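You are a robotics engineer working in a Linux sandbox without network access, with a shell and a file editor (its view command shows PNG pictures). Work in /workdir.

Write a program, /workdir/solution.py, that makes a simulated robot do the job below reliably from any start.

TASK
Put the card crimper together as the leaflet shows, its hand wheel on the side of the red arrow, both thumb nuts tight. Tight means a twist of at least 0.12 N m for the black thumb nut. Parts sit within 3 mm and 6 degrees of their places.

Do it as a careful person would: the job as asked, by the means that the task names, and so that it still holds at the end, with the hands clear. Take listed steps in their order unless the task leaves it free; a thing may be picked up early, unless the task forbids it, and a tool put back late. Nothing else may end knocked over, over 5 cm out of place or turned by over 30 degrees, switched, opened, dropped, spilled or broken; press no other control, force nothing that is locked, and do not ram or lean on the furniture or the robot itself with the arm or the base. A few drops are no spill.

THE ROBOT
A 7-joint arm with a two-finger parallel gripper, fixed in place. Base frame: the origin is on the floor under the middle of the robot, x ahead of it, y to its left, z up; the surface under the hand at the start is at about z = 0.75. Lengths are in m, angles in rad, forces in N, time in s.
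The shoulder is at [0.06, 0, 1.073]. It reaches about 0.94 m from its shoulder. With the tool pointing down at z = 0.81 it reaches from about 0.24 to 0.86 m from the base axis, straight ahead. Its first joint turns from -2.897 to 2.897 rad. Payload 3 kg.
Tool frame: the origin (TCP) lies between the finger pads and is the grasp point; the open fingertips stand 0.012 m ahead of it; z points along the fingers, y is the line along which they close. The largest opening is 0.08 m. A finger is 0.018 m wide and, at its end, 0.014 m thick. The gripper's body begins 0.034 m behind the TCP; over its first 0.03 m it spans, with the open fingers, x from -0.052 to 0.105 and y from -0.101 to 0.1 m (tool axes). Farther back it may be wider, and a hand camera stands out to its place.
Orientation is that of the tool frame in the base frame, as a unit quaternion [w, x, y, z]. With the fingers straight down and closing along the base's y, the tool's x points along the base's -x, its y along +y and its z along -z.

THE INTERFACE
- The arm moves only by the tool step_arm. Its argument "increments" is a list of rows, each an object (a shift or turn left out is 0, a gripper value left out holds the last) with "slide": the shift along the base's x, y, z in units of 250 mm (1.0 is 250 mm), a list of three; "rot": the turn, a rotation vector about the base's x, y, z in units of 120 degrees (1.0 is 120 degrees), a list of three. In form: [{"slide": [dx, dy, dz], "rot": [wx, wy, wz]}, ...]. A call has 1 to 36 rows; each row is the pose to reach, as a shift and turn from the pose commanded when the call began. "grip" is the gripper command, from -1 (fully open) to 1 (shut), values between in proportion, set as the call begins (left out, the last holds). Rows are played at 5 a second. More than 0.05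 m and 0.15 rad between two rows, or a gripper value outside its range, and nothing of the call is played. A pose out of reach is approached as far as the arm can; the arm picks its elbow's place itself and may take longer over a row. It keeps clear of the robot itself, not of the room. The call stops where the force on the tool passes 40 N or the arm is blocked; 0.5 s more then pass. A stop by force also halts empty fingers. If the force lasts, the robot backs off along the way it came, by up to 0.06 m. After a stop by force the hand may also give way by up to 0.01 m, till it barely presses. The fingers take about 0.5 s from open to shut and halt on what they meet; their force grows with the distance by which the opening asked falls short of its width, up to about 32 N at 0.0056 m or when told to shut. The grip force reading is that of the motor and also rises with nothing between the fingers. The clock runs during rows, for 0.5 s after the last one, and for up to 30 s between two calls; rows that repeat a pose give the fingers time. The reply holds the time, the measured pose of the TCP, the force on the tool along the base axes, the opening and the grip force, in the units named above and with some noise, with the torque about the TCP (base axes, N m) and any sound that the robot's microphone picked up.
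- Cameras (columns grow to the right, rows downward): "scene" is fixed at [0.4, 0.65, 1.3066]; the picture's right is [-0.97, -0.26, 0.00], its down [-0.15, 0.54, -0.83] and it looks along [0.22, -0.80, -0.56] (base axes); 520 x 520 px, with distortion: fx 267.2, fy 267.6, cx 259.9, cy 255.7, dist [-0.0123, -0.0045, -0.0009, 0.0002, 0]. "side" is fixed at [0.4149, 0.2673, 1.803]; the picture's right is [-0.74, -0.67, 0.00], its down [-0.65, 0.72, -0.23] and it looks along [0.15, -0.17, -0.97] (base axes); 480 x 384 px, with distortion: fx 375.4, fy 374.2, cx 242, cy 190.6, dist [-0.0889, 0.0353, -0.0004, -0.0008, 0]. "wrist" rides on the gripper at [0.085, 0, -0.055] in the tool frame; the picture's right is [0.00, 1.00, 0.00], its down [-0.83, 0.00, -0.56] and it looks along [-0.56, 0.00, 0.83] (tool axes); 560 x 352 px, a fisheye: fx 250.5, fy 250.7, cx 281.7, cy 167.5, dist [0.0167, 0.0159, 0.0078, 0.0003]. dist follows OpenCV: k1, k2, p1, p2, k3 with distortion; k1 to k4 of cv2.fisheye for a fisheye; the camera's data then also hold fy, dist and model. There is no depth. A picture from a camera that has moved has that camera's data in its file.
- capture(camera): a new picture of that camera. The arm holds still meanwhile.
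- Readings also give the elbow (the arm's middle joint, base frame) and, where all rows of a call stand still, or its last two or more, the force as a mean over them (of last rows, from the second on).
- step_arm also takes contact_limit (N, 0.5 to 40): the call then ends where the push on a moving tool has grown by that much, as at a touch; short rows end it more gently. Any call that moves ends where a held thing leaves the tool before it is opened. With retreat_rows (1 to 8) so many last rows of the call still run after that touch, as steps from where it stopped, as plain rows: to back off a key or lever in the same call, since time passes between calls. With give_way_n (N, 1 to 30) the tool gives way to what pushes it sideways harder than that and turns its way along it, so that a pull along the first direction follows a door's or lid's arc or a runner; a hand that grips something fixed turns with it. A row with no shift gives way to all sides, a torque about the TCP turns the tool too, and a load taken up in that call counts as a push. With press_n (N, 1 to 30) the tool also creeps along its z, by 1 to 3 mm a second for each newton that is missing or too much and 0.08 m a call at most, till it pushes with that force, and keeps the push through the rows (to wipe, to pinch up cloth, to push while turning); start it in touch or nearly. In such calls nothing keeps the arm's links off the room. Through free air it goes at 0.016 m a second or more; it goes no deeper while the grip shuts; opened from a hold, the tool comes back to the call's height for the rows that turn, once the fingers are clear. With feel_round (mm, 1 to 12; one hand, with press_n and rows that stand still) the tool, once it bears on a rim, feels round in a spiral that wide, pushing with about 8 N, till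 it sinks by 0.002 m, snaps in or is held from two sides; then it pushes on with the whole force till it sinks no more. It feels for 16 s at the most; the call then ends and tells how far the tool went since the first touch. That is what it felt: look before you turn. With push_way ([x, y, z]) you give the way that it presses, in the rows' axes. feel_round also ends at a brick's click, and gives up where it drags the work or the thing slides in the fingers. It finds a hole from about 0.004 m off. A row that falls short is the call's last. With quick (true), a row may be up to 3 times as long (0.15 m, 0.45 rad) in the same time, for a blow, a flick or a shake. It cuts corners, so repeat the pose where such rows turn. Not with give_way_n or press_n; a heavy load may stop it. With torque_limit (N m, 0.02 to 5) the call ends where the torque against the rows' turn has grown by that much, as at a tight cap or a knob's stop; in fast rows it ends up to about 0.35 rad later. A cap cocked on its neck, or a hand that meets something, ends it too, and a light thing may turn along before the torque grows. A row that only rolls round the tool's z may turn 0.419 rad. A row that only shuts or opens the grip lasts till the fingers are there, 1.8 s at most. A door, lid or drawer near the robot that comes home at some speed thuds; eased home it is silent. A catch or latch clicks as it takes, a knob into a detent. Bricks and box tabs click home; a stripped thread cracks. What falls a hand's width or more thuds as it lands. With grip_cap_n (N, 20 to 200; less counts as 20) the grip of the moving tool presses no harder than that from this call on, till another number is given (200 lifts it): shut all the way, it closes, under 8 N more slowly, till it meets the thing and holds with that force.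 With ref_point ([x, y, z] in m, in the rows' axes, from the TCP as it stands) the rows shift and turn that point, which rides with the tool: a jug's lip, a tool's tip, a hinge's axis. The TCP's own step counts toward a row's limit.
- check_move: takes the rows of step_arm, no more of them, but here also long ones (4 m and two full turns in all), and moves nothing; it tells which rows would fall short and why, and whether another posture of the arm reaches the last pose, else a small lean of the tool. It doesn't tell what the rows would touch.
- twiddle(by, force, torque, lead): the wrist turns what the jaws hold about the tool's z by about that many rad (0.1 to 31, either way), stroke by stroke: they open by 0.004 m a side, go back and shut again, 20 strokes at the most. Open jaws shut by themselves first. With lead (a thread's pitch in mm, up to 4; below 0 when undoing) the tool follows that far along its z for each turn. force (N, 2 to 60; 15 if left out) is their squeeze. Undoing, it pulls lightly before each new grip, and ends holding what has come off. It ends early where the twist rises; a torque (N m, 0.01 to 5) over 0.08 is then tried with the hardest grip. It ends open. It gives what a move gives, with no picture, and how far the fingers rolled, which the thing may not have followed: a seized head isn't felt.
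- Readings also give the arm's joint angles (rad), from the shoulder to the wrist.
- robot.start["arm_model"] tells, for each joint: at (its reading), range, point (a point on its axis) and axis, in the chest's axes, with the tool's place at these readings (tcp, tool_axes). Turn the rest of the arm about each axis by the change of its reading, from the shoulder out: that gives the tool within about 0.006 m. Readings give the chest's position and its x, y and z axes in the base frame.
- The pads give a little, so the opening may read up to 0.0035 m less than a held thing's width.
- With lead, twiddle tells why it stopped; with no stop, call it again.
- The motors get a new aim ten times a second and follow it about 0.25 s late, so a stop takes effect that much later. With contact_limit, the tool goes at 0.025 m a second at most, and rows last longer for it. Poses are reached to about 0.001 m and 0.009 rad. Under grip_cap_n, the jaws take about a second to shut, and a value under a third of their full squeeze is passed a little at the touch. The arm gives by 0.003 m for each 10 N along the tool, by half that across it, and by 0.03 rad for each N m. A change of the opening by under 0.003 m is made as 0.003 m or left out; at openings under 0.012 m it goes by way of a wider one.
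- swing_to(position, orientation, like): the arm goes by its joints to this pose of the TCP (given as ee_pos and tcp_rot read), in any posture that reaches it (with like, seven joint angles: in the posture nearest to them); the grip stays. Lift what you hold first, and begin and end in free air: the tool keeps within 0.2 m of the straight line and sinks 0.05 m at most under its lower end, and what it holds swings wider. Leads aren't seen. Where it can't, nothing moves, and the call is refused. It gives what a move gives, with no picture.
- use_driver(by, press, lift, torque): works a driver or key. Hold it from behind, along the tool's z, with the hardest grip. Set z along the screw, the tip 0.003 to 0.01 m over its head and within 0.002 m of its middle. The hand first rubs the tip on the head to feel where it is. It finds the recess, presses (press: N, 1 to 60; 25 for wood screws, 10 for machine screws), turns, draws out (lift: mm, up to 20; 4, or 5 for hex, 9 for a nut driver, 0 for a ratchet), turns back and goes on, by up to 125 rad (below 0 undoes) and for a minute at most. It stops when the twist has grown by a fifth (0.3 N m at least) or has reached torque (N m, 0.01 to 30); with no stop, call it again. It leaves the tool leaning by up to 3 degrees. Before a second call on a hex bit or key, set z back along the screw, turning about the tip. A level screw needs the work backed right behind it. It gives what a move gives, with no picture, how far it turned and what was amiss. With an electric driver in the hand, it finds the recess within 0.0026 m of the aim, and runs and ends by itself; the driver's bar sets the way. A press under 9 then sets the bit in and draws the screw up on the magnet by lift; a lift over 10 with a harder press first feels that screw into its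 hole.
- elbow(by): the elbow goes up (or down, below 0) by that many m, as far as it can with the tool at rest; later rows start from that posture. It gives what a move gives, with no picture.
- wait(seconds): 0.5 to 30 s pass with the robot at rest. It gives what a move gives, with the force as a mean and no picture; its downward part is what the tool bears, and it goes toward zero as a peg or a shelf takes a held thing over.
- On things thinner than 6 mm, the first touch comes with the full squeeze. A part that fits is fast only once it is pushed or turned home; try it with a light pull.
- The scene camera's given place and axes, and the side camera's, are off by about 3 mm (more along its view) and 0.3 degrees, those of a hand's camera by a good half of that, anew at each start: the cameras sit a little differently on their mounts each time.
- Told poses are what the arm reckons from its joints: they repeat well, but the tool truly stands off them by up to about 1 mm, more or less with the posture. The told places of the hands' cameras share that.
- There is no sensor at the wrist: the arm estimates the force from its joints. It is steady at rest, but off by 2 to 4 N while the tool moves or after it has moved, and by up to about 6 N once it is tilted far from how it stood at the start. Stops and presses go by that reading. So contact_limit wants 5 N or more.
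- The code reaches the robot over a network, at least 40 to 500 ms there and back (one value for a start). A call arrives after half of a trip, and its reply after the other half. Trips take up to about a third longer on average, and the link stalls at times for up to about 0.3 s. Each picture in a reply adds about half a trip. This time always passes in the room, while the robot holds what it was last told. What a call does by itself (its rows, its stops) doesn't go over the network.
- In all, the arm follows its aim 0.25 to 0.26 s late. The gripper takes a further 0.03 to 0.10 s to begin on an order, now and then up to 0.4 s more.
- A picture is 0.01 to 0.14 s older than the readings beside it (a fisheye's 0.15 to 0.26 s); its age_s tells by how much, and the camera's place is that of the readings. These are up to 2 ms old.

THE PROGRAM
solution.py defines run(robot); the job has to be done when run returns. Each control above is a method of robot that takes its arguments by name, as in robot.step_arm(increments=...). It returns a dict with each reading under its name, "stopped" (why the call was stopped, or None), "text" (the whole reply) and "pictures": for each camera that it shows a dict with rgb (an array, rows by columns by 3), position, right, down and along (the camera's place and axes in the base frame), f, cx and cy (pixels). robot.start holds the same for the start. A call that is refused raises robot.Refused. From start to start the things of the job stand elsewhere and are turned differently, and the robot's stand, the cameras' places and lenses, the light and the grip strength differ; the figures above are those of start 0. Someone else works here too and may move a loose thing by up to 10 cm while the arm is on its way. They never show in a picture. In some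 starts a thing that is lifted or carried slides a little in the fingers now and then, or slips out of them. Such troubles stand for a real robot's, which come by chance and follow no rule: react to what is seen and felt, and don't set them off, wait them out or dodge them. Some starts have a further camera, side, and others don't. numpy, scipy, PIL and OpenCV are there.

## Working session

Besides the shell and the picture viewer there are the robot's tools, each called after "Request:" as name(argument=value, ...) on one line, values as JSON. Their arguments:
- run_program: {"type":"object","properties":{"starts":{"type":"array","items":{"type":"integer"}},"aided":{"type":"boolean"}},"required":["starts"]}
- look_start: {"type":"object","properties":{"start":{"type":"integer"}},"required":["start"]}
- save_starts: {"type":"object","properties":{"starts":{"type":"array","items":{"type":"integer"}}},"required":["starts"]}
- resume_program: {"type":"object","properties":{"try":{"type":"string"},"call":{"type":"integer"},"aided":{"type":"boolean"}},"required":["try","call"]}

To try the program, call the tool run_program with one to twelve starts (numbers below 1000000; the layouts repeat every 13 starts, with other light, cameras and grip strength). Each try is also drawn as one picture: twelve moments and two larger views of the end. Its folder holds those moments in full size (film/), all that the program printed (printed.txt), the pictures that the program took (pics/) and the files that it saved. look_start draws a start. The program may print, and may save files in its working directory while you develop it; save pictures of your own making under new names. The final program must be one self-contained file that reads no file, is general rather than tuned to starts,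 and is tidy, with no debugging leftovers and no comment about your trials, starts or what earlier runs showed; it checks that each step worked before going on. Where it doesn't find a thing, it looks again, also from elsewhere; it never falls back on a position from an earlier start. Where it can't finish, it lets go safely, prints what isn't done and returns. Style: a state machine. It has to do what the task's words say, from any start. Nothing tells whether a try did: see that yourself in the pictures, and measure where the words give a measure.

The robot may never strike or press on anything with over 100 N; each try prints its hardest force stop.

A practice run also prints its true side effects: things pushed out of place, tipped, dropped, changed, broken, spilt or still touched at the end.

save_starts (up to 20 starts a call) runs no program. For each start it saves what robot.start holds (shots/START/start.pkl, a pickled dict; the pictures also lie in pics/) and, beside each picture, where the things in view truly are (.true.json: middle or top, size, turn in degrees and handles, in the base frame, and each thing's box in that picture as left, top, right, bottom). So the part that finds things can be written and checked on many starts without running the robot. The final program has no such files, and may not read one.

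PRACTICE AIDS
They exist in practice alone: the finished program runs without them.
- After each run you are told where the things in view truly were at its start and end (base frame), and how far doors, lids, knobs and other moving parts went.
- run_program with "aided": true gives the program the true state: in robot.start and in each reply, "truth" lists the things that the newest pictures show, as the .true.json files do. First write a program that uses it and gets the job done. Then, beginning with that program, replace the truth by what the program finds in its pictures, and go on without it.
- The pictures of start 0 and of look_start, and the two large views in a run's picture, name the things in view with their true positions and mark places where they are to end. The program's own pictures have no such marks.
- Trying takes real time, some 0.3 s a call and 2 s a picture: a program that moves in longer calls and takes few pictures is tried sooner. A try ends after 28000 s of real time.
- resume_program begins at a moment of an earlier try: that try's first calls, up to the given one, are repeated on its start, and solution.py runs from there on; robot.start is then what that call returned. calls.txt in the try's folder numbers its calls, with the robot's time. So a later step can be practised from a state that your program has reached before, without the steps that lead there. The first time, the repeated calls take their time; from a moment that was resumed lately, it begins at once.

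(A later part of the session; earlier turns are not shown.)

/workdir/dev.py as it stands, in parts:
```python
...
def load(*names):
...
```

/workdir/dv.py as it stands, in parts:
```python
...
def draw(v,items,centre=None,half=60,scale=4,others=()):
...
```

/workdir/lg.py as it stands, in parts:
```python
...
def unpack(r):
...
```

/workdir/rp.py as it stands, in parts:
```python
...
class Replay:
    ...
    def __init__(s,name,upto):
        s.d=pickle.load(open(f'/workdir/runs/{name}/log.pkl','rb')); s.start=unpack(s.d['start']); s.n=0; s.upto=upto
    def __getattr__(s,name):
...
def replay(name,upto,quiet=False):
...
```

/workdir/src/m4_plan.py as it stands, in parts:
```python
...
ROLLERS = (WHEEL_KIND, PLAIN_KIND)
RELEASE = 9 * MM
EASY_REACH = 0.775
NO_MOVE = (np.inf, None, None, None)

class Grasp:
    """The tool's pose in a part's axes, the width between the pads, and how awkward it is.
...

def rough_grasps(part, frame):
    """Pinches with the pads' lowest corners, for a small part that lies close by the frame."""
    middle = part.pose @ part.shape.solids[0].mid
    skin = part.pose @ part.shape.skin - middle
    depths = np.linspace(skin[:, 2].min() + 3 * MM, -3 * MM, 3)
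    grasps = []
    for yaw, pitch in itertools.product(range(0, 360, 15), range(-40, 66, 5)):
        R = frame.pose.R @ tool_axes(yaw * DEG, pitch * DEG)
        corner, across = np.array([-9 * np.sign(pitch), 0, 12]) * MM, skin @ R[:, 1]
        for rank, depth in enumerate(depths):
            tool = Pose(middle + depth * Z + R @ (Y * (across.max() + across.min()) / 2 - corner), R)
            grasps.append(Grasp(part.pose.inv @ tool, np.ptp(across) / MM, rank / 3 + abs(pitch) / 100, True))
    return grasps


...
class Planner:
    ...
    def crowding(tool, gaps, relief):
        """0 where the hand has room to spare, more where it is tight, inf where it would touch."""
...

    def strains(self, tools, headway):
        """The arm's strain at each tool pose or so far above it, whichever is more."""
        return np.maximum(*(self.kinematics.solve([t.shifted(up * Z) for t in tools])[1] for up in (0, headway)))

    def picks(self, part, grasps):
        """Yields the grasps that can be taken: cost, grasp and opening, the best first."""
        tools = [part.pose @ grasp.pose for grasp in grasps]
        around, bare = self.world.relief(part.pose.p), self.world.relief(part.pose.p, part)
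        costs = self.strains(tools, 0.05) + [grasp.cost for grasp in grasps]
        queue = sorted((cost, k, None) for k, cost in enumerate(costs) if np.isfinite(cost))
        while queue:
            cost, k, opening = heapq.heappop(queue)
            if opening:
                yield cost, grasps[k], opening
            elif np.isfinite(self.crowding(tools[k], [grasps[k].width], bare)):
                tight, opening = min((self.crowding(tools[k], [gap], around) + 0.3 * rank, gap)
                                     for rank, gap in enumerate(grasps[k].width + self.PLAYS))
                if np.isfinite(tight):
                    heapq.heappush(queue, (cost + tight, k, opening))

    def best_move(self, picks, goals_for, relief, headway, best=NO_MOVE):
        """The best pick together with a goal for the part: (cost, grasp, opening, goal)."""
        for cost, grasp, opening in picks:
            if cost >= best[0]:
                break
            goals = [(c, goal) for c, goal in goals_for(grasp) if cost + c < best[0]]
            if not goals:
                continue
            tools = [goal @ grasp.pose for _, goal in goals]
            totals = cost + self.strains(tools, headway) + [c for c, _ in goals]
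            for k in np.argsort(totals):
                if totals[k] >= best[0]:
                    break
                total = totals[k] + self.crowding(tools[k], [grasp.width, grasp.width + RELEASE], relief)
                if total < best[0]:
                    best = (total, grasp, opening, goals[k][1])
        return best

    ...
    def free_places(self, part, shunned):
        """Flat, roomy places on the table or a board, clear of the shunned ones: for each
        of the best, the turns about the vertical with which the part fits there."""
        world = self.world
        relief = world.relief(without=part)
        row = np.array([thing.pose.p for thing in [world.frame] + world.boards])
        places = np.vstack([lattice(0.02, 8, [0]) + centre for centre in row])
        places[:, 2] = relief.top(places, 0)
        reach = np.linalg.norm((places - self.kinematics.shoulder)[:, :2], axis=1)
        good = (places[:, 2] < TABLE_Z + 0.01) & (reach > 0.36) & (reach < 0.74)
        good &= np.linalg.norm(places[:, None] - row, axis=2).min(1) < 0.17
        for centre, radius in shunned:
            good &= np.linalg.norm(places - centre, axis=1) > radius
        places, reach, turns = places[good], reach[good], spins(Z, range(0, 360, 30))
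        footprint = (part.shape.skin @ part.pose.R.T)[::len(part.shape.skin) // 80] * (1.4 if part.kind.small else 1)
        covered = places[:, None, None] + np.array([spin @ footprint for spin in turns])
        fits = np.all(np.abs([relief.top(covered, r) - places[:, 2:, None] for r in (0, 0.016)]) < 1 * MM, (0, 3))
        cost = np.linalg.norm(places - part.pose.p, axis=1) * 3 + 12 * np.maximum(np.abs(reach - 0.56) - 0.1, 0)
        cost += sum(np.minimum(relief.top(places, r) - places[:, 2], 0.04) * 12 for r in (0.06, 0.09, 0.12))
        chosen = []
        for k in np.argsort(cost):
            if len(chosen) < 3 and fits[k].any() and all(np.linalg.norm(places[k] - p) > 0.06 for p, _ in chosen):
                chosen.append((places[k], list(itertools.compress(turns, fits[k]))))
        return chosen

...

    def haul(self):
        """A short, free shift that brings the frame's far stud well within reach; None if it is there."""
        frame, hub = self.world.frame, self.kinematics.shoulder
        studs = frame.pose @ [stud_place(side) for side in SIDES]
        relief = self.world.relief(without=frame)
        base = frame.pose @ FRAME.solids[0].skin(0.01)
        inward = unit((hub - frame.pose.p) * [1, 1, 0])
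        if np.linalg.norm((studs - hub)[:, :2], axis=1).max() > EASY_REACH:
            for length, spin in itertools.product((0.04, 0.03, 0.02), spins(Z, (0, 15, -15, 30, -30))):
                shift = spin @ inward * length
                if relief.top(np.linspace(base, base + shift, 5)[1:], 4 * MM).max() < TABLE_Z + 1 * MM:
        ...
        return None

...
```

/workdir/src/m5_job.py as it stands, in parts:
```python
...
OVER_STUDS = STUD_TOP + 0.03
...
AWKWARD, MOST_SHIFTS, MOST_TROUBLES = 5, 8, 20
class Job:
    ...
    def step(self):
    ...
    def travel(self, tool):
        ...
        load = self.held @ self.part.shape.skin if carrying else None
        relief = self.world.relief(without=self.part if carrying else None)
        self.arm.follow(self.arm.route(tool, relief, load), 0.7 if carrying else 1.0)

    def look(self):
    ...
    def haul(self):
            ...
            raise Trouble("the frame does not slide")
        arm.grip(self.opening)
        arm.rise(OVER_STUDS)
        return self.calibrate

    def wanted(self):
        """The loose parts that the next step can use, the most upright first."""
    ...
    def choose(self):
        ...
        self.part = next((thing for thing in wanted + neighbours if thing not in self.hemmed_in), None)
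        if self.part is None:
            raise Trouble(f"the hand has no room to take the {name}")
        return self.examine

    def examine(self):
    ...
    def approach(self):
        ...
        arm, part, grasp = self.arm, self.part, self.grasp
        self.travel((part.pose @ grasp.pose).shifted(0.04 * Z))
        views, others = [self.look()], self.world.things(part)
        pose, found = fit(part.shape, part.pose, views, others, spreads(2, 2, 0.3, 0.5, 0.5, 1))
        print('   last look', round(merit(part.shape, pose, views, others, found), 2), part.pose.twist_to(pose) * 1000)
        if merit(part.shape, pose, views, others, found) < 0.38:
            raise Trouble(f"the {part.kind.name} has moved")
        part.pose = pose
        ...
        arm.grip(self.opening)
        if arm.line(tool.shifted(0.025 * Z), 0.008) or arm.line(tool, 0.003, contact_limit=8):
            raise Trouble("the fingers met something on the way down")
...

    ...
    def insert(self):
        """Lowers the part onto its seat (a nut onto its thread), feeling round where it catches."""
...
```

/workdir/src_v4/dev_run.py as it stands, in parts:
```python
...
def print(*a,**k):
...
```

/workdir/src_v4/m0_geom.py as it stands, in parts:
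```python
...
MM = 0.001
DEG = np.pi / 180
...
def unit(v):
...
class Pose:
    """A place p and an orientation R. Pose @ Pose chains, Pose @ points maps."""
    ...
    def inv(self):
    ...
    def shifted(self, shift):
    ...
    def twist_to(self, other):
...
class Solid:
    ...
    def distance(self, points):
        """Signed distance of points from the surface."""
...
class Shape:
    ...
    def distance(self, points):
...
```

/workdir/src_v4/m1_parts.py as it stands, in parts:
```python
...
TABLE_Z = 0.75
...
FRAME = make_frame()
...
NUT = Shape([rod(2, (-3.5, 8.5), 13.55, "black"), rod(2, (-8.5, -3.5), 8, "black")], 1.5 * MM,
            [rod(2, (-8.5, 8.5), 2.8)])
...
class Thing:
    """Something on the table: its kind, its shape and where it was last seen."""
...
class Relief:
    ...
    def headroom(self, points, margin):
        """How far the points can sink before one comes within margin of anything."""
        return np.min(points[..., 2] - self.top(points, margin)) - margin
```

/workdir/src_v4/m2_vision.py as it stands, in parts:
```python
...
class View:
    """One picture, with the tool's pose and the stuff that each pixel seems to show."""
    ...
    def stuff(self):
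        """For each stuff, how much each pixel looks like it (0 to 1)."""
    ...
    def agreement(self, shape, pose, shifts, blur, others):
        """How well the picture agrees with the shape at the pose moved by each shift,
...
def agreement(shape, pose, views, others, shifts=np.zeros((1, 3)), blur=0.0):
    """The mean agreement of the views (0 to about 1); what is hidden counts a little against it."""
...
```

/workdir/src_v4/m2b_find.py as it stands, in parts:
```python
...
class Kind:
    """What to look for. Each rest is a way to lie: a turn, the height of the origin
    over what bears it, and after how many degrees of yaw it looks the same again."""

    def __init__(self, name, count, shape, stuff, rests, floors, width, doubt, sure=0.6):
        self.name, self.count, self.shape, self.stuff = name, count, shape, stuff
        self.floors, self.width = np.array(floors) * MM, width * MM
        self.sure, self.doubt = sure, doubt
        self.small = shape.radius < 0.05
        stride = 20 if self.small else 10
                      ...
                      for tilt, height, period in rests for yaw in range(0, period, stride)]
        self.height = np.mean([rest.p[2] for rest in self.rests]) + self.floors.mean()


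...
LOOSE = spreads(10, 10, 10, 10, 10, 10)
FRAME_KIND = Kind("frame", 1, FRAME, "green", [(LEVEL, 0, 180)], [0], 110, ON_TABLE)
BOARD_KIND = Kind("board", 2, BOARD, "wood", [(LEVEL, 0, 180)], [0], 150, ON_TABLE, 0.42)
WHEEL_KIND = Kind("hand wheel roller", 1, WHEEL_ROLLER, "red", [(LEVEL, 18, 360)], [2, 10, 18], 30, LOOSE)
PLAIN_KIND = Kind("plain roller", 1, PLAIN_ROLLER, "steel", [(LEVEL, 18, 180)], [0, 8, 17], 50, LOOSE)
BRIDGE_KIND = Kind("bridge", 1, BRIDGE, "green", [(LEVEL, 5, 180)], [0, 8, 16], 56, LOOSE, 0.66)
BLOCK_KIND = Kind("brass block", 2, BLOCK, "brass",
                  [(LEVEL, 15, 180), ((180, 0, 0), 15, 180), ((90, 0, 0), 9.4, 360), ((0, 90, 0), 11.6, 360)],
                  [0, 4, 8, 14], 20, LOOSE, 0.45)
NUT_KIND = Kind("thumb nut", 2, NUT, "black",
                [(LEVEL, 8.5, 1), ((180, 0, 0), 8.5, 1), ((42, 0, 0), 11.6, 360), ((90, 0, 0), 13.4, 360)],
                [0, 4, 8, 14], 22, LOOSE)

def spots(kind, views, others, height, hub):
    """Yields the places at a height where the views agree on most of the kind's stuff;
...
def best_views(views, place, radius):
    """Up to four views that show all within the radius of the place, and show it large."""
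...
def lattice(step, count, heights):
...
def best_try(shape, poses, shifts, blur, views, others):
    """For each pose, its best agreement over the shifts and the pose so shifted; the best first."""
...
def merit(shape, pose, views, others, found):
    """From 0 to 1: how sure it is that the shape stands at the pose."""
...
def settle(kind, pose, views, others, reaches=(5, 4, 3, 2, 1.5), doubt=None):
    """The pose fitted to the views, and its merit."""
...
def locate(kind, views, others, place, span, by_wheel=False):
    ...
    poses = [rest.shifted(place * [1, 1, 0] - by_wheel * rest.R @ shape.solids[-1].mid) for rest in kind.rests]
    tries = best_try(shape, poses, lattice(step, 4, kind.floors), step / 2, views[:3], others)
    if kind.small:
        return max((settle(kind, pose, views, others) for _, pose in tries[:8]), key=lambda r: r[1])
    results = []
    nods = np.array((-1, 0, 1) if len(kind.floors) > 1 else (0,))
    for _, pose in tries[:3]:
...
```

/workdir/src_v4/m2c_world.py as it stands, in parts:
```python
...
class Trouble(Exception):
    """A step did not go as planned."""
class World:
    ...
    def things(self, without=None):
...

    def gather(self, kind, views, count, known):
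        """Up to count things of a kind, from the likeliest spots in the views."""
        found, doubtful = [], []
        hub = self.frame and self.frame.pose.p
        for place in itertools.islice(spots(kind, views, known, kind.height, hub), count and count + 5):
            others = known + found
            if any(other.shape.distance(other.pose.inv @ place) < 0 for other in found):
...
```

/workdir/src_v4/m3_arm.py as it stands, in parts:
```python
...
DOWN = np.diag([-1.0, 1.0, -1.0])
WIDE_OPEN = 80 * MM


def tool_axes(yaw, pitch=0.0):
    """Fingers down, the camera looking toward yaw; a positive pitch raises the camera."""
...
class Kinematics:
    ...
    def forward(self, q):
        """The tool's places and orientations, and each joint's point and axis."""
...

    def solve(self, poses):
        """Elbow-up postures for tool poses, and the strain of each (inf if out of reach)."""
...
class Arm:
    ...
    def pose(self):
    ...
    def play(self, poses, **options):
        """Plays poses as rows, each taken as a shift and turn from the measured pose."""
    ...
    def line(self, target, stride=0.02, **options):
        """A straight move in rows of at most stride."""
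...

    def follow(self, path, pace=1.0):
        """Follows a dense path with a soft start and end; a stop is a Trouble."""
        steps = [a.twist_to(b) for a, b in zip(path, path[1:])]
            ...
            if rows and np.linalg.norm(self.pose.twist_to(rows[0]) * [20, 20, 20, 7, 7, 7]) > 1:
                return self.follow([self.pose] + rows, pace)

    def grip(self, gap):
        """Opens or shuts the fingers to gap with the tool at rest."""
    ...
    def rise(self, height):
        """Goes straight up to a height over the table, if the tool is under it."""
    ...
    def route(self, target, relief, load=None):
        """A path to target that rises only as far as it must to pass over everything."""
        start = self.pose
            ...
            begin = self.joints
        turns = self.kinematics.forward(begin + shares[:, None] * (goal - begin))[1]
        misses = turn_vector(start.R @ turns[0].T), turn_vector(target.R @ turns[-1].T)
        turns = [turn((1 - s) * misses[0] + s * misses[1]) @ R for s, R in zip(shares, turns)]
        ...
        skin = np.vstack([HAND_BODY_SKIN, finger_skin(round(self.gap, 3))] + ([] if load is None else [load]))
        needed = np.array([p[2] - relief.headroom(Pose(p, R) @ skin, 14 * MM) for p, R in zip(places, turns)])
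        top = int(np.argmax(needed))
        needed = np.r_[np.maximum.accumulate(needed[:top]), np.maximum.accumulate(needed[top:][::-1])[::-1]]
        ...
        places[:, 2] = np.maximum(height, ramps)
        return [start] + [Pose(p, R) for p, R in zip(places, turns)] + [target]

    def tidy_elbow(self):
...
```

```bash
cd /workdir && python3 - <<'E'
def sub(p,*pairs):
    s=open(p).read()
    for a,b in pairs:
        assert s.count(a)==1,(p,a,s.count(a))
        s=s.replace(a,b)
    open(p,'w').write(s)
sub('src/m3_arm.py',
('''WIDE_OPEN = 80 * MM
''','''WIDE_OPEN = 80 * MM
BOWL = unit(lattice(0.5, 3, [-1]))
'''),
('''    def solve(self, poses):''','''    def forearms(self, q):
        """For each posture, points under the wrist and forearm, as seen from the TCP.
        The more the tool slants, the more the elbow's unknown place can lower them."""
        p, R, points, axes = self.forward(q)
        wrist, side, upward = points[:, 5] - p, axes[:, 5], unit(points[:, 3] - points[:, 5])
        centres = np.stack([wrist, wrist + 0.08 * side, wrist + 0.07 * side + 0.1 * upward], 1)
        radii = 0.058 + 0.025 * np.hypot(R[:, 0, 2], R[:, 1, 2])
        return (centres[:, :, None] + radii[:, None, None, None] * BOWL).reshape(len(q), -1, 3)

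    def solve(self, poses):'''),
('''        """A path to target that rises only as far as it must to pass over everything."""''',
 '''        """A path from over the tool to over the target, just high enough to pass over everything."""'''),
('''        turns = self.kinematics.forward(begin + shares[:, None] * (goal - begin))[1]
''','''        postures = begin + shares[:, None] * (goal - begin)
        turns = self.kinematics.forward(postures)[1]
'''),
('''        needed = np.array([p[2] - relief.headroom(Pose(p, R) @ skin, 14 * MM) for p, R in zip(places, turns)])
''','''        needed = np.array([p[2] - relief.headroom(p + np.vstack([skin @ R.T, forearm]), 14 * MM)
                           for p, R, forearm in zip(places, turns, self.kinematics.forearms(postures))])
'''),
('''        return [start] + [Pose(p, R) for p, R in zip(places, turns)] + [target]
''','''        return [Pose(p, R) for p, R in zip(places, turns)]

    def travel(self, target, relief, load=None):
        """Goes to target over everything; out of and into a tight place it goes straight and slowly."""
        path = self.route(target, relief, load)
        if path[0].p[2] > self.pose.p[2] + 5 * MM and self.line(path[0], 0.012):
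            raise Trouble("the hand met something on the way up")
        tight = path[-1].p[2] > target.p[2] + 5 * MM
        self.follow([self.pose] + path + [target] * (not tight), 1.0 if load is None else 0.7)
        if tight and self.line(target, 0.005, contact_limit=10):
            raise Trouble("the hand met something on the way down")
'''))
sub('src/m1_parts.py',
('''return np.min(points[..., 2] - self.top(points, margin)) - margin''','''return np.min(points[..., 2] - self.top(points, margin), axis=-1) - margin'''))
sub('src/m4_plan.py',
('''    def strains(self, tools, headway):
        """The arm's strain at each tool pose or so far above it, whichever is more."""
        return np.maximum(*(self.kinematics.solve([t.shifted(up * Z) for t in tools])[1] for up in (0, headway)))
''','''    def strains(self, tools, headway, relief):
        """The arm's strain at each tool pose or so far above it; inf where the forearm would touch."""
        (q, low), (_, high) = (self.kinematics.solve([t.shifted(up * Z) for t in tools]) for up in (0, headway))
        forearms = np.array([t.p for t in tools])[:, None] + self.kinematics.forearms(q)
        return np.where(relief.headroom(forearms, 10 * MM) > 0, np.maximum(low, high), np.inf)
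'''),
('self.strains(tools, 0.05) +','self.strains(tools, 0.05, around) +'),
('self.strains(tools, headway) +','self.strains(tools, headway, relief) +'),
('''def rough_grasps(part, frame):
    """Pinches with the pads' lowest corners, for a small part that lies close by the frame."""
''','''def tip_poses(frame):
    """Tool poses at every slant, in line with the frame, with the fingers' lowest edge at the origin."""
    return [Pose(R=frame.pose.R @ tool_axes(yaw * DEG, pitch * DEG)) @ Pose(np.array([9 * np.sign(pitch), 0, -12]) * MM)
            for yaw in range(0, 360, 15) for pitch in range(-40, 66, 5)]


def rough_grasps(part, frame):
    """Pinches with the pads' lowest corners, for a small part that lies close by the frame."""
'''),
('''    for yaw, pitch in itertools.product(range(0, 360, 15), range(-40, 66, 5)):
        R = frame.pose.R @ tool_axes(yaw * DEG, pitch * DEG)
        corner, across = np.array([-9 * np.sign(pitch), 0, 12]) * MM, skin @ R[:, 1]
        for rank, depth in enumerate(depths):
            tool = Pose(middle + depth * Z + R @ (Y * (across.max() + across.min()) / 2 - corner), R)
            grasps.append(Grasp(part.pose.inv @ tool, np.ptp(across) / MM, rank / 3 + abs(pitch) / 100, True))
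''','''    for tip, (rank, depth) in itertools.product(tip_poses(frame), enumerate(depths)):
        across = skin @ tip.R[:, 1]
        tool = tip.shifted(middle + depth * Z + tip.R[:, 1] * (across.max() + across.min()) / 2)
        grasps.append(Grasp(part.pose.inv @ tool, np.ptp(across) / MM, rank / 3 + 1 + tip.R[2, 2], True))
'''),
('''    def haul(self):''','''    def drag(self, part):
        """A tool pose with the fingertips on a hemmed-in part, and a free shift to more room; or None."""
        world, frame = self.world, self.world.frame
        relief, skin = world.relief(part.pose.p, part), part.pose @ part.shape.skin
        top = part.pose @ part.shape.solids[0].mid * [1, 1, 0] + skin[:, 2].max() * Z
        tools = [tip.shifted(top) for tip in tip_poses(frame)]
        costs = self.strains(tools, 0.05, relief) + [1 + t.R[2, 2] + self.crowding(t, [NEARLY_SHUT], relief) for t in tools]
        tools = [tools[k] for k in np.argsort(costs) if np.isfinite(costs[k])]

        def cramp(shift):
            return sum(min(relief.top(top + shift, r) - TABLE_Z, 0.1) for r in (0.03, 0.05, 0.07, 0.09, 0.11))

        shifts = [frame.pose.R @ (spin @ X) * length
                  for spin in spins(Z, range(0, 360, 15)) for length in (0.04, 0.07, 0.1, 0.13)]
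        for shift in sorted(shifts, key=lambda shift: cramp(shift) + 0.5 * np.linalg.norm(shift)):
            way = np.linspace(0, shift, 2 + int(np.linalg.norm(shift) / 0.012))[1:]
            if cramp(shift) > cramp(0) - 0.02 or np.linalg.norm(top + shift - frame.pose.p) > NEAR:
                continue
            if any(t.shape.distance(t.pose.inv @ (skin + way[:, None] + 3 * MM * Z)).min() < -1 * MM
                   for t in world.things(part)):
                continue
            for tool in tools:
                stages = [tool.shifted(step) for step in way[::-1]]
                if (all(np.isfinite(self.crowding(stage, [NEARLY_SHUT], relief)) for stage in stages)
                        and np.isfinite(self.strains(stages, 0.05, relief)).all()):
                    return tool, shift
        return None

    def haul(self):'''),
('''RELEASE = 9 * MM
EASY_REACH = 0.775
''','''RELEASE, NEARLY_SHUT = 9 * MM, 3 * MM
EASY_REACH, NEAR = 0.775, 0.17
'''),
('.min(1) < 0.17','.min(1) < NEAR'))
sub('src/m5_job.py',
('''        relief = self.world.relief(without=self.part if carrying else None)
        self.arm.follow(self.arm.route(tool, relief, load), 0.7 if carrying else 1.0)
''','''        self.arm.travel(tool, self.world.relief(without=self.part if carrying else None), load)
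'''),
('''        if self.part is None:
            raise Trouble(f"the hand has no room to take the {name}")
        return self.examine
''','''        return self.examine if self.part else self.drag

    def drag(self):
        """Draws a part that can't be taken out of its tight place, with the fingertips on its top."""
        arm, name = self.arm, self.step.kind.name
        plan = self.shifts < MOST_SHIFTS and next(filter(None, map(self.planner.drag, self.wanted())), None)
        if not plan:
            raise Trouble(f"the hand has no room to take the {name}")
        tool, shift = plan
        self.shifts += 1
        arm.grip(NEARLY_SHUT)
        self.travel(tool.shifted(8 * MM * Z))
        if not arm.line(tool.shifted(-5 * MM * Z), 1 * MM, contact_limit=6):
            raise Trouble(f"the fingers do not meet the {name}")
        print('   drag', shift * 1000, tool.twist_to(arm.pose) * 1000, tool.R[:, 2], arm.force)
        arm.play([arm.pose.shifted(step - 2 * MM * Z) for step in np.linspace(0, shift, 30)])
        print('   dragged', arm.force)
        arm.rise(OVER_STUDS)
        return self.overview
'''),
('''        self.travel((part.pose @ grasp.pose).shifted(0.04 * Z))
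''','''        arm.grip(self.opening)
        self.travel((part.pose @ grasp.pose).shifted(0.04 * Z))
'''),
('''        if merit(part.shape, pose, views, others, found) < 0.38:
''','''        if found < 0.48 and merit(part.shape, pose, views, others, found) < 0.38:
'''),
('''        arm.grip(self.opening)
        if arm.line(tool.shifted(0.025''','''        if arm.line(tool.shifted(0.025'''))
sub('src/m2b_find.py',
('''    over what bears it, and after how many degrees of yaw it looks the same again."""

    def __init__(self, name, count, shape, stuff, rests, floors, width, doubt, sure=0.6):
        self.name, self.count, self.shape, self.stuff = name, count, shape, stuff
        self.floors, self.width = np.array(floors) * MM, width * MM
''','''    over what bears it, and after how many degrees of yaw it looks the same again.
    What bears it is one of the floors or, if it has fallen onto the frame, of the perches."""

    def __init__(self, name, count, shape, stuff, rests, floors, perches, width, doubt, sure=0.6):
        self.name, self.count, self.shape, self.stuff = name, count, shape, stuff
        self.floors, self.perches, self.width = np.array(floors) * MM, np.array(perches) * MM, width * MM
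'''),
('''        self.height = np.mean([rest.p[2] for rest in self.rests]) + self.floors.mean()
''','''        self.height = np.mean([rest.p[2] for rest in self.rests])
'''),
('[0], 110,','[0], [], 110,'),('[0], 150,','[0], [], 150,'),
('[2, 10, 18], 30','[2, 10, 18], [80, 90], 30'),('[0, 8, 17], 50','[0, 8, 17], [80, 90], 50'),
('[0, 8, 16], 56','[0, 8, 16], [116, 128, 140], 56'),
('[0, 4, 8, 14], 20','[0, 4, 8, 14], [94, 102], 20'),('[0, 4, 8, 14], 22','[0, 4, 8, 14], [126], 22'),
('''    tries = best_try(shape, poses, lattice(step, 4, kind.floors), step / 2, views[:3], others)
''','''    floors = kind.perches if len(kind.perches) and place[2] > TABLE_Z + 0.07 else kind.floors
    tries = best_try(shape, poses, lattice(step, 4, floors), step / 2, views[:3], others)
'''),
('''(-1, 0, 1) if len(kind.floors) > 1''','''(-1, 0, 1) if len(floors) > 1'''))
sub('src/m2c_world.py',
('''    def gather(self, kind, views, count, known):
        """Up to count things of a kind, from the likeliest spots in the views."""
        found, doubtful = [], []
        hub = self.frame and self.frame.pose.p
        for place in itertools.islice(spots(kind, views, known, kind.height, hub), count and count + 5):
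''','''    def haunts(self, kind, views, count, known):
        """Yields the likeliest spots for a kind: first on the table, then on top of the frame."""
        hub = self.frame and self.frame.pose.p
        yield from itertools.islice(spots(kind, views, known, kind.height + kind.floors.mean(), hub), count + 5)
        if len(kind.perches):
            aloft = spots(kind, views, known, kind.height + kind.perches.mean(), hub)
            yield from itertools.islice((p for p in aloft if np.all(np.abs(self.frame.pose.inv @ p) < (0.13, 0.04, 1))), 2)

    def gather(self, kind, views, count, known):
        """Up to count things of a kind, from the likeliest spots in the views."""
        found, doubtful = [], []
        for place in self.haunts(kind, views, count, known) if count else ():
'''))
E
cat > t38.py <<'E'
from rp import *
J=replay('021_start3',830,True); w=J.world
print([(t.kind.name,t.pose.p*1000) for t in w.loose])
E
OMP_NUM_THREADS=1 timeout 570 python3 - <<'E'
import sys; sys.path.insert(0,'/workdir')
from rp import *
J=replay('021_start3',822,False)
E
```

```text
SWEEP 0
    frame 0.72 [672.098 196.454 750.705]
OVERVIEW 13
CALIBRATE 30
   found 0.78721476 0.8285190665134569 mount [-0.847  0.998  2.731 -5.586 -1.039  1.47 ]
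    bridge 0.79 [726.842 -78.612 768.922]
    hand wheel roller 0.7 [717.555 472.799 785.383]
    plain roller 0.22 [1050.589  -31.027  760.782]
    plain roller 0.74 [597.424 475.638 775.559]
    brass block 0.62 [567.935 -30.641 759.08 ]
    brass block 0.69 [ 668.347 -172.561  772.002]
    thumb nut 0.87 [683.882  51.381 757.786]
    thumb nut 0.84 [648.215  56.244 762.563]
    board 0.61 [687.32  -76.329 749.938]
    board 0.43 [679.002 456.524 749.904]
   fittings [0.08 0.13 0.16 0.71]
   fittings [0.02 1.35 0.08 0.14]
HAUL 39
CHOOSE 39
EXAMINE 39
   examine hand wheel roller 0.71 [718.721 472.754 784.615] [-0.369 -0.057  0.928]
   plan 3.06 False [20.    -0.366  2.978] [ 0.     0.122 -0.993] 0.052000000000000005 [0.672 0.196 0.794]
PICK 46
   last look 0.66 [-0.227  0.425 -0.188 -5.801 -0.947  2.726]
   gap 0.052 [-1.2  0.7  2.9]
pick: the fingers did not shut on the hand wheel roller
RECOVER 51
OVERVIEW 54
   frame 0.85 True [ 0.395  0.234 -0.064 -0.803 -1.89   1.125]
CALIBRATE 77
   found 0.854862 0.872227688485007 mount [-0.319  1.247  2.574 -5.453 -2.733  2.537]
    bridge 0.8 [725.895 -77.765 770.511]
    hand wheel roller 0.65 [756.429 196.067 769.99 ]
    plain roller 0.75 [597.496 477.562 773.625]
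    brass block 0.77 [ 668.517 -173.319  769.511]
    brass block 0.6 [567.968 -30.803 757.89 ]
    thumb nut 0.87 [683.408  52.172 759.054]
    thumb nut 0.85 [648.097  56.84  763.574]
    board 0.56 [686.28  -76.535 749.166]
    board 0.54 [678.98  457.339 749.045]
   fittings [0.1  0.08 0.16 0.7 ]
   fittings [0.02 1.49 0.11 0.1 ]
HAUL 86
CHOOSE 86
EXAMINE 86
   examine hand wheel roller 0.78 [757.17  196.411 769.253] [-0.277 -0.055  0.959]
   plan 1.4 True [ 0.562  0.    10.986] [-0.051  0.    -0.999] 0.052000000000000005 [0.511 0.196 0.773]
PICK 92
   last look 0.8 [ -1.052  -0.775   0.381  -8.187   0.034 -10.98 ]
   gap 0.0519 [-4.   0.9  0.8]
pick: the fingers did not shut on the hand wheel roller
RECOVER 97
OVERVIEW 100
   frame 0.86 True [ 0.007  0.018  0.182  0.483 -0.849 -0.483]
CALIBRATE 120
   found 0.8416205 0.8630101524056413 mount [-0.845  1.225  2.902 -6.024 -1.19   4.285]
    bridge 0.86 [725.722 -77.909 770.329]
    hand wheel roller 0.64 [763.793 194.796 768.744]
    plain roller 0.75 [597.836 476.867 774.513]
    brass block 0.67 [ 667.781 -173.255  770.709]
    brass block 0.63 [568.593 -29.063 760.754]
    thumb nut 0.81 [647.875  56.63  763.33 ]
    thumb nut 0.85 [683.385  51.927 758.759]
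    board 0.59 [679.081 456.45  749.24 ]
    board 0.55 [686.934 -76.959 749.573]
   fittings [0.12 0.74 0.09 0.11]
   fittings [0.09 0.08 0.02 1.65]
HAUL 129
CHOOSE 129
EXAMINE 129
   examine hand wheel roller 0.74 [763.868 195.197 769.925] [-0.145 -0.024  0.989]
   plan 4.78 False [-20.      0.853   6.948] [ 0.    -0.122 -0.993] 0.042 [0.671 0.196 0.794]
PICK 135
   last look 0.69 [ 0.177  0.76   0.042  2.551 -0.089 -3.383]
   gap 0.0417 [-1.2  1.4  1.4]
pick: the fingers did not shut on the hand wheel roller
RECOVER 140
SWEEP 143
   frame 0.71 True [-0.34   0.403 -0.343 -0.083  2.318  0.093]
OVERVIEW 164
CALIBRATE 192Traceback (most recent call last):
  File "<stdin>", line 3, in <module>
  File "/workdir/rp.py", line 33, in replay
    try: J.run()
         ~~~~~^^
  File "m5_job", line 32, in run
  File "m5_job", line 112, in calibrate
  File "m5_job", line 62, in look_at
  File "m5_job", line 48, in travel
  File "m3_arm", line 180, in travel
  File "m3_arm", line 135, in follow
  File "m3_arm", line 135, in follow
  File "m3_arm", line 135, in follow
  [Previous line repeated 983 more times]
  File "m3_arm", line 130, in follow
  File "m3_arm", line 104, in play
  File "m0_geom", line 74, in twist_to
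  File "m0_geom", line 26, in turn_vector
  File "scipy/spatial/transform/_rotation.pyx", line 1151, in scipy.spatial.transform._rotation.Rotation.from_matrix
    if not (np.all(np.isfinite(atol)) and np.all(np.isfinite(rtol))):
            ~~~~~~^^^^^^^^^^^^^^^^^^^
    return _wrapreduction_any_all(a, np.logical_and, 'all', axis, out,
                                  keepdims=keepdims, where=where)
    return reduction(axis=axis, out=out, **passkwargs)
RecursionError: maximum recursion depth exceeded
```

```bash
cd /workdir && python3 - <<'E'
p='src/m3_arm.py'; s=open(p).read()
s=s.replace('''    def follow(self, path, pace=1.0):
        """Follows a dense path with a soft start and end; a stop is a Trouble."""''','''    def follow(self, path, pace, patience=3):
        """Follows a dense path with a soft start and end; a stop is a Trouble."""
        if patience == 0:
            raise Trouble("the arm can't follow its path")''')
s=s.replace("return self.follow([self.pose] + rows, pace)","return self.follow([self.pose] + rows, pace, patience - 1)")
open(p,'w').write(s)
E
cat > lv.py <<'E'
from rp import *
import re
def loadrun(name,lo,hi,stage):
    d=pickle.load(open(f'/workdir/runs/{name}/log.pkl','rb'))
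    class R0:
        class Refused(Exception): pass
    r=R0(); r.start=unpack(d['start']); J=Job(r); cam=J.camera; V={}
    for n,(nm,kw,rep) in enumerate(d['calls'][:hi],1):
        if isinstance(rep,str): continue
        if 'ee_pos' in rep: last=rep
        if nm=='capture' and (n<45 or n>=lo):
            u=unpack(rep); v=View(cam,u['pictures']['wrist'],last['ee_pos'],last['finger_gap']); v.n=n; v.raw=u['pictures']['wrist']['rgb']; v.truth=u.get('truth'); V[n]=v
    f=[f for f in d['fits'] if f[1]=='FRAME' and f[0]<=hi and f[5][-1][0] in V][-1]
    n,p,R=f[5][-1]; cam.mount=V[n].tool.inv@Pose(p,R)
    w=J.world; w.frame=Thing(FRAME_KIND,FRAME,Pose(f[2],f[3]))
    w.mounted=[Thing(s.kind,s.kind.shape,w.frame.pose@s.seat) for s in J.steps[:stage]]
    J.V={n:v for n,v in V.items() if n>=lo}; J.d=d
    return J
E
grep -n "OVERVIEW\|HAUL\|FORCED" runs/021_start3/trace.txt | tail -28 | head -8
cat > t38.py <<'E'
from lv import *
J=loadrun('021_start3',int(sys.argv[1]),int(sys.argv[2]),6); w=J.world
t0=time.process_time()
print([(t.kind.name,t.pose.p*1000,t.pose.R[:,2]) for t in w.gather(NUT_KIND,list(J.V.values()),1,w.things())],time.process_time()-t0)
E
```

```text
316:FORCED DROP bridge 20 29 [-88. -87. 144.]
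320:OVERVIEW [call 573, t 1145, cpu 224] 
331:HAUL [call 599, t 1183, cpu 238] 
374:OVERVIEW [call 678, t 1346, cpu 251] 
383:HAUL [call 704, t 1380, cpu 261] 
392:FORCED DROP thumb nut 27 33 [-45.  12. 160.]
395:OVERVIEW [call 723, t 1427, cpu 263] 
410:HAUL [call 749, t 1462, cpu 274] 
```

```bash
cd /workdir && export OMP_NUM_THREADS=1; sed -n 392,470p runs/021_start3/trace.txt | grep -v "fittings\|board\|found" | cut -c1-150; grep -n "OVERVIEW\|HAUL" runs/021_start3/trace.txt | tail -22 | head -8
```

```text
FORCED DROP thumb nut 27 33 [-45.  12. 160.]
align: dropped
RECOVER [call 720, t 1422, cpu 263] 
OVERVIEW [call 723, t 1427, cpu 263] 
   frame 0.72 True [ 0.05  0.33 -1.19 -0.66  1.63 -8.17]
CALIBRATE [call 740, t 1445, cpu 264] 
    thumb nut 0.84 [647.24  57.2  763.2 ]
    thumb nut 0.0 [987.5 367.5 758.5]
    thumb nut 0.46 [600.98 708.16 760.11]
    thumb nut 0.36 [644.52  61.45 776.58]
    thumb nut 0.46 [587.7  783.44 766.56]
    thumb nut 0.48 [257.19 319.21 767.86]
    thumb nut 0.58 [127.06 412.41 763.58]
HAUL [call 749, t 1462, cpu 274] 
CHOOSE [call 749, t 1462, cpu 274] 
EXAMINE [call 749, t 1462, cpu 274] 
   examine thumb nut 0.69 [649.45  56.45 760.02] [0.13 0.99 0.  ]
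   plan 7.11 True [0.   8.82 1.47] [-0.   -0.94  0.34] 0.043 [ 0.63 -0.02  0.77]
PICK [call 755, t 1485, cpu 276] [ 0.35  0.43 -0.26  2.06  0.08  0.74 -0.75]
   last look 0.74 [ -0.43   3.07   0.77 -10.42   1.52 -10.35]
   gap 0.0253 [-1.7 -0.2  0.9]
SET_DOWN [call 762, t 1498, cpu 276] 
   hold 1 [0.54 0.7  0.7 ] [  2.44   0.13  -3.13   4.08 -22.61  12.25]
CHOOSE [call 768, t 1511, cpu 277] 
EXAMINE [call 768, t 1511, cpu 277] 
   examine thumb nut 0.66 [627.23 -16.75 769.15] [-0.99  0.13  0.  ]
   plan 3.06 True [0.   8.72 3.77] [ 0.   -0.91 -0.42] 0.043 [ 0.63 -0.12  0.77]
PICK [call 774, t 1524, cpu 282] [ 0.29  0.44 -0.31  2.1   0.11  0.69 -0.76]
   last look 0.81 [ 1.12 -0.83  0.36  0.62  4.92  3.49]
   gap 0.0253 [-0.5  1.6  2.7]
SET_DOWN [call 781, t 1540, cpu 282] 
   hold 2 [0.56 0.68 0.68] [ 0.76  0.11 -1.58  2.35 31.27  4.83]
CHOOSE [call 787, t 1551, cpu 283] 
EXAMINE [call 787, t 1551, cpu 283] 
   examine thumb nut 0.88 [ 632.47 -121.43  765.09] [-0.  0.  1.]
   plan 0.33 False [0. 0. 9.] [ 0.  0. -1.] 0.043 [0.65 0.27 0.88]
PICK [call 792, t 1558, cpu 284] [ 0.22  0.49 -0.42  2.06  0.21  0.71 -0.82]
   last look 0.85 [-0.08 -0.74  0.2  -4.18 -1.14  0.  ]
   gap 0.0265 [-2.2  0.6 -0.2]
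ALIGN [call 799, t 1571, cpu 284] [ 0.44  0.67 -0.64  2.04  0.66  0.63  0.61]
   hold 0 [0.88 0.85 0.85] [-0.15 -0.02 -0.27 -0.56 -1.29 -0.02]
   hold 0 [0.78 0.75 0.74] [ 0.13  0.03 -0.11 -0.9  -0.5  -0.  ]
   frame 0.69 True [ 0.48 -0.35 -0.1  -0.43 -1.22 -6.  ]
   hold 0 [0.8  0.77 0.77] [ 0.14 -0.   -0.09 -0.41 -0.14  0.  ]
   frame 0.72 True [ 0.02  0.12 -0.23 -0.66  1.26  3.47]
INSERT [call 806, t 1583, cpu 285] [ 0.66  0.5  -0.26  1.81  0.17  0.86 -0.48]
   lowered False 6.2 [-3.7 -2.2  4.5]
SCREW [call 810, t 1589, cpu 285] 
   twiddled None 18.326 0.8967
   twiddled None 15.708 0.8936
   twiddled the twist at the wrist rose to the torque asked for 3.77 0.8932
VERIFY [call 814, t 1745, cpu 285] 
   frame 0.66 True [-1.35 -0.09 -0.37 -1.86  1.63  1.29]
   over [0.81, 0.76]
   verify 0.81 [ 0.39 -0.14  0.84] 2.2
CHOOSE [call 819, t 1755, cpu 286] 
EXAMINE [call 819, t 1755, cpu 286] 
   examine thumb nut 0.18 [138.64 395.89 777.17] [ 0.56 -0.09  0.82]
examine: the thumb nut is not where it was seen
RECOVER [call 824, t 1764, cpu 288] 
OVERVIEW [call 826, t 1770, cpu 288] 
   frame 0.77 True [ 2.27 -0.27 -0.18  1.59 -2.03  1.8 ]
CALIBRATE [call 843, t 1788, cpu 289] 
    thumb nut 0.47 [604.11 709.87 765.06]
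    thumb nut 0.47 [589.11 779.24 764.53]
    thumb nut 0.5 [260.67 316.96 768.79]
    thumb nut 0.44 [128.1  412.14 766.24]
    thumb nut 0.37 [688.02 290.57 768.74]
    thumb nut 0.5 [261.38 316.77 769.01]
395:OVERVIEW [call 723, t 1427, cpu 263] 
410:HAUL [call 749, t 1462, cpu 274] 
457:OVERVIEW [call 826, t 1770, cpu 288] 
471:HAUL [call 852, t 1805, cpu 303] 
479:OVERVIEW [call 874, t 1854, cpu 305] 
492:HAUL [call 900, t 1890, cpu 320] 
498:OVERVIEW [call 908, t 1918, cpu 321] 
512:HAUL [call 934, t 1952, cpu 337] 
```

```bash
cd /workdir && export OMP_NUM_THREADS=1; python3 t38.py 723 749 & python3 t38.py 826 852 > o1.txt; wait; cat o1.txt; python3 t38.py 908 934
```

```text
    thumb nut 0.84 [647.238  57.201 763.205]
[('thumb nut', array([647.238,  57.201, 763.205]), array([ 0.143,  0.99 , -0.014]))] 1.99543881
    thumb nut 0.47 [604.112 709.869 765.058]
    thumb nut 0.46 [589.113 779.24  764.531]
    thumb nut 0.5 [260.674 316.963 768.789]
    thumb nut 0.59 [128.101 412.139 766.241]
    thumb nut 0.37 [688.019 290.573 768.741]
    thumb nut 0.51 [261.382 316.771 769.011]
    thumb nut 0.2 [676.734 145.799 889.122]
    thumb nut 0.17 [633.312 241.275 885.142]
[('thumb nut', array([128.101, 412.139, 766.241]), array([-0.162, -0.981, -0.105]))] 10.970288193
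    thumb nut 0.39 [602.47  710.26  766.971]
    thumb nut 0.43 [584.96  773.077 771.028]
    thumb nut 0.51 [258.263 313.048 769.712]
    thumb nut 0.58 [148.951 393.844 760.502]
    thumb nut 0.31 [688.35  282.918 769.299]
    thumb nut 0.46 [281.963 300.246 775.047]
    thumb nut 0.22 [672.314 158.665 886.084]
    thumb nut 0.28 [661.965 272.411 884.613]
[('thumb nut', array([148.951, 393.844, 760.502]), array([-0.205, -0.974, -0.097]))] 9.760520975999999
```

```bash
cd /workdir && cat > t39.py <<'E'
from lv import *
J=loadrun('021_start3',826,852,6); w=J.world
P=Pose((0.659,0.151,0.8843)); V=list(J.V.values())
ims=[];ims2=[]
for v in V[2:]:
    ims.append(draw(v,[],P.p,40,2)); raw=v.raw; v.raw=(np.dstack([v.stuff['black'],v.stuff['green'],0*v.stuff['black']])*255).astype(np.uint8); ims2.append(draw(v,[],P.p,40,2)); v.raw=raw
cv2.imwrite('v/a.png',np.vstack([np.hstack(ims),np.hstack(ims2)]))
bv=best_views(V,P.p,0.013); print([v.n for v in bv],[v.n for v in V])
print(settle(NUT_KIND,P,bv,w.things())[1], agreement(NUT,P,bv,w.things()))
print(list(itertools.islice(spots(NUT_KIND,V,w.things(),NUT_KIND.height+0.126,w.frame.pose.p),12)))
E
python3 t39.py
```

```text
[848, 850, 852, 846] [829, 831, 833, 835, 837, 839, 841, 843, 846, 848, 850, 852]
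0.8229240325059575 [0.732]
[array([0.66 , 0.15 , 0.888]), array([1.065, 0.135, 0.888]), array([1.075, 0.15 , 0.888]), array([0.705, 0.   , 0.888]), array([0.64 , 0.255, 0.888]), array([0.705, 0.055, 0.888]), array([0.94 , 0.305, 0.888]), array([0.645, 0.16 , 0.888]), array([1.055, 0.12 , 0.888]), array([0.695, 0.075, 0.888]), array([1.09 , 0.16 , 0.888]), array([1.095, 0.375, 0.888])]
```

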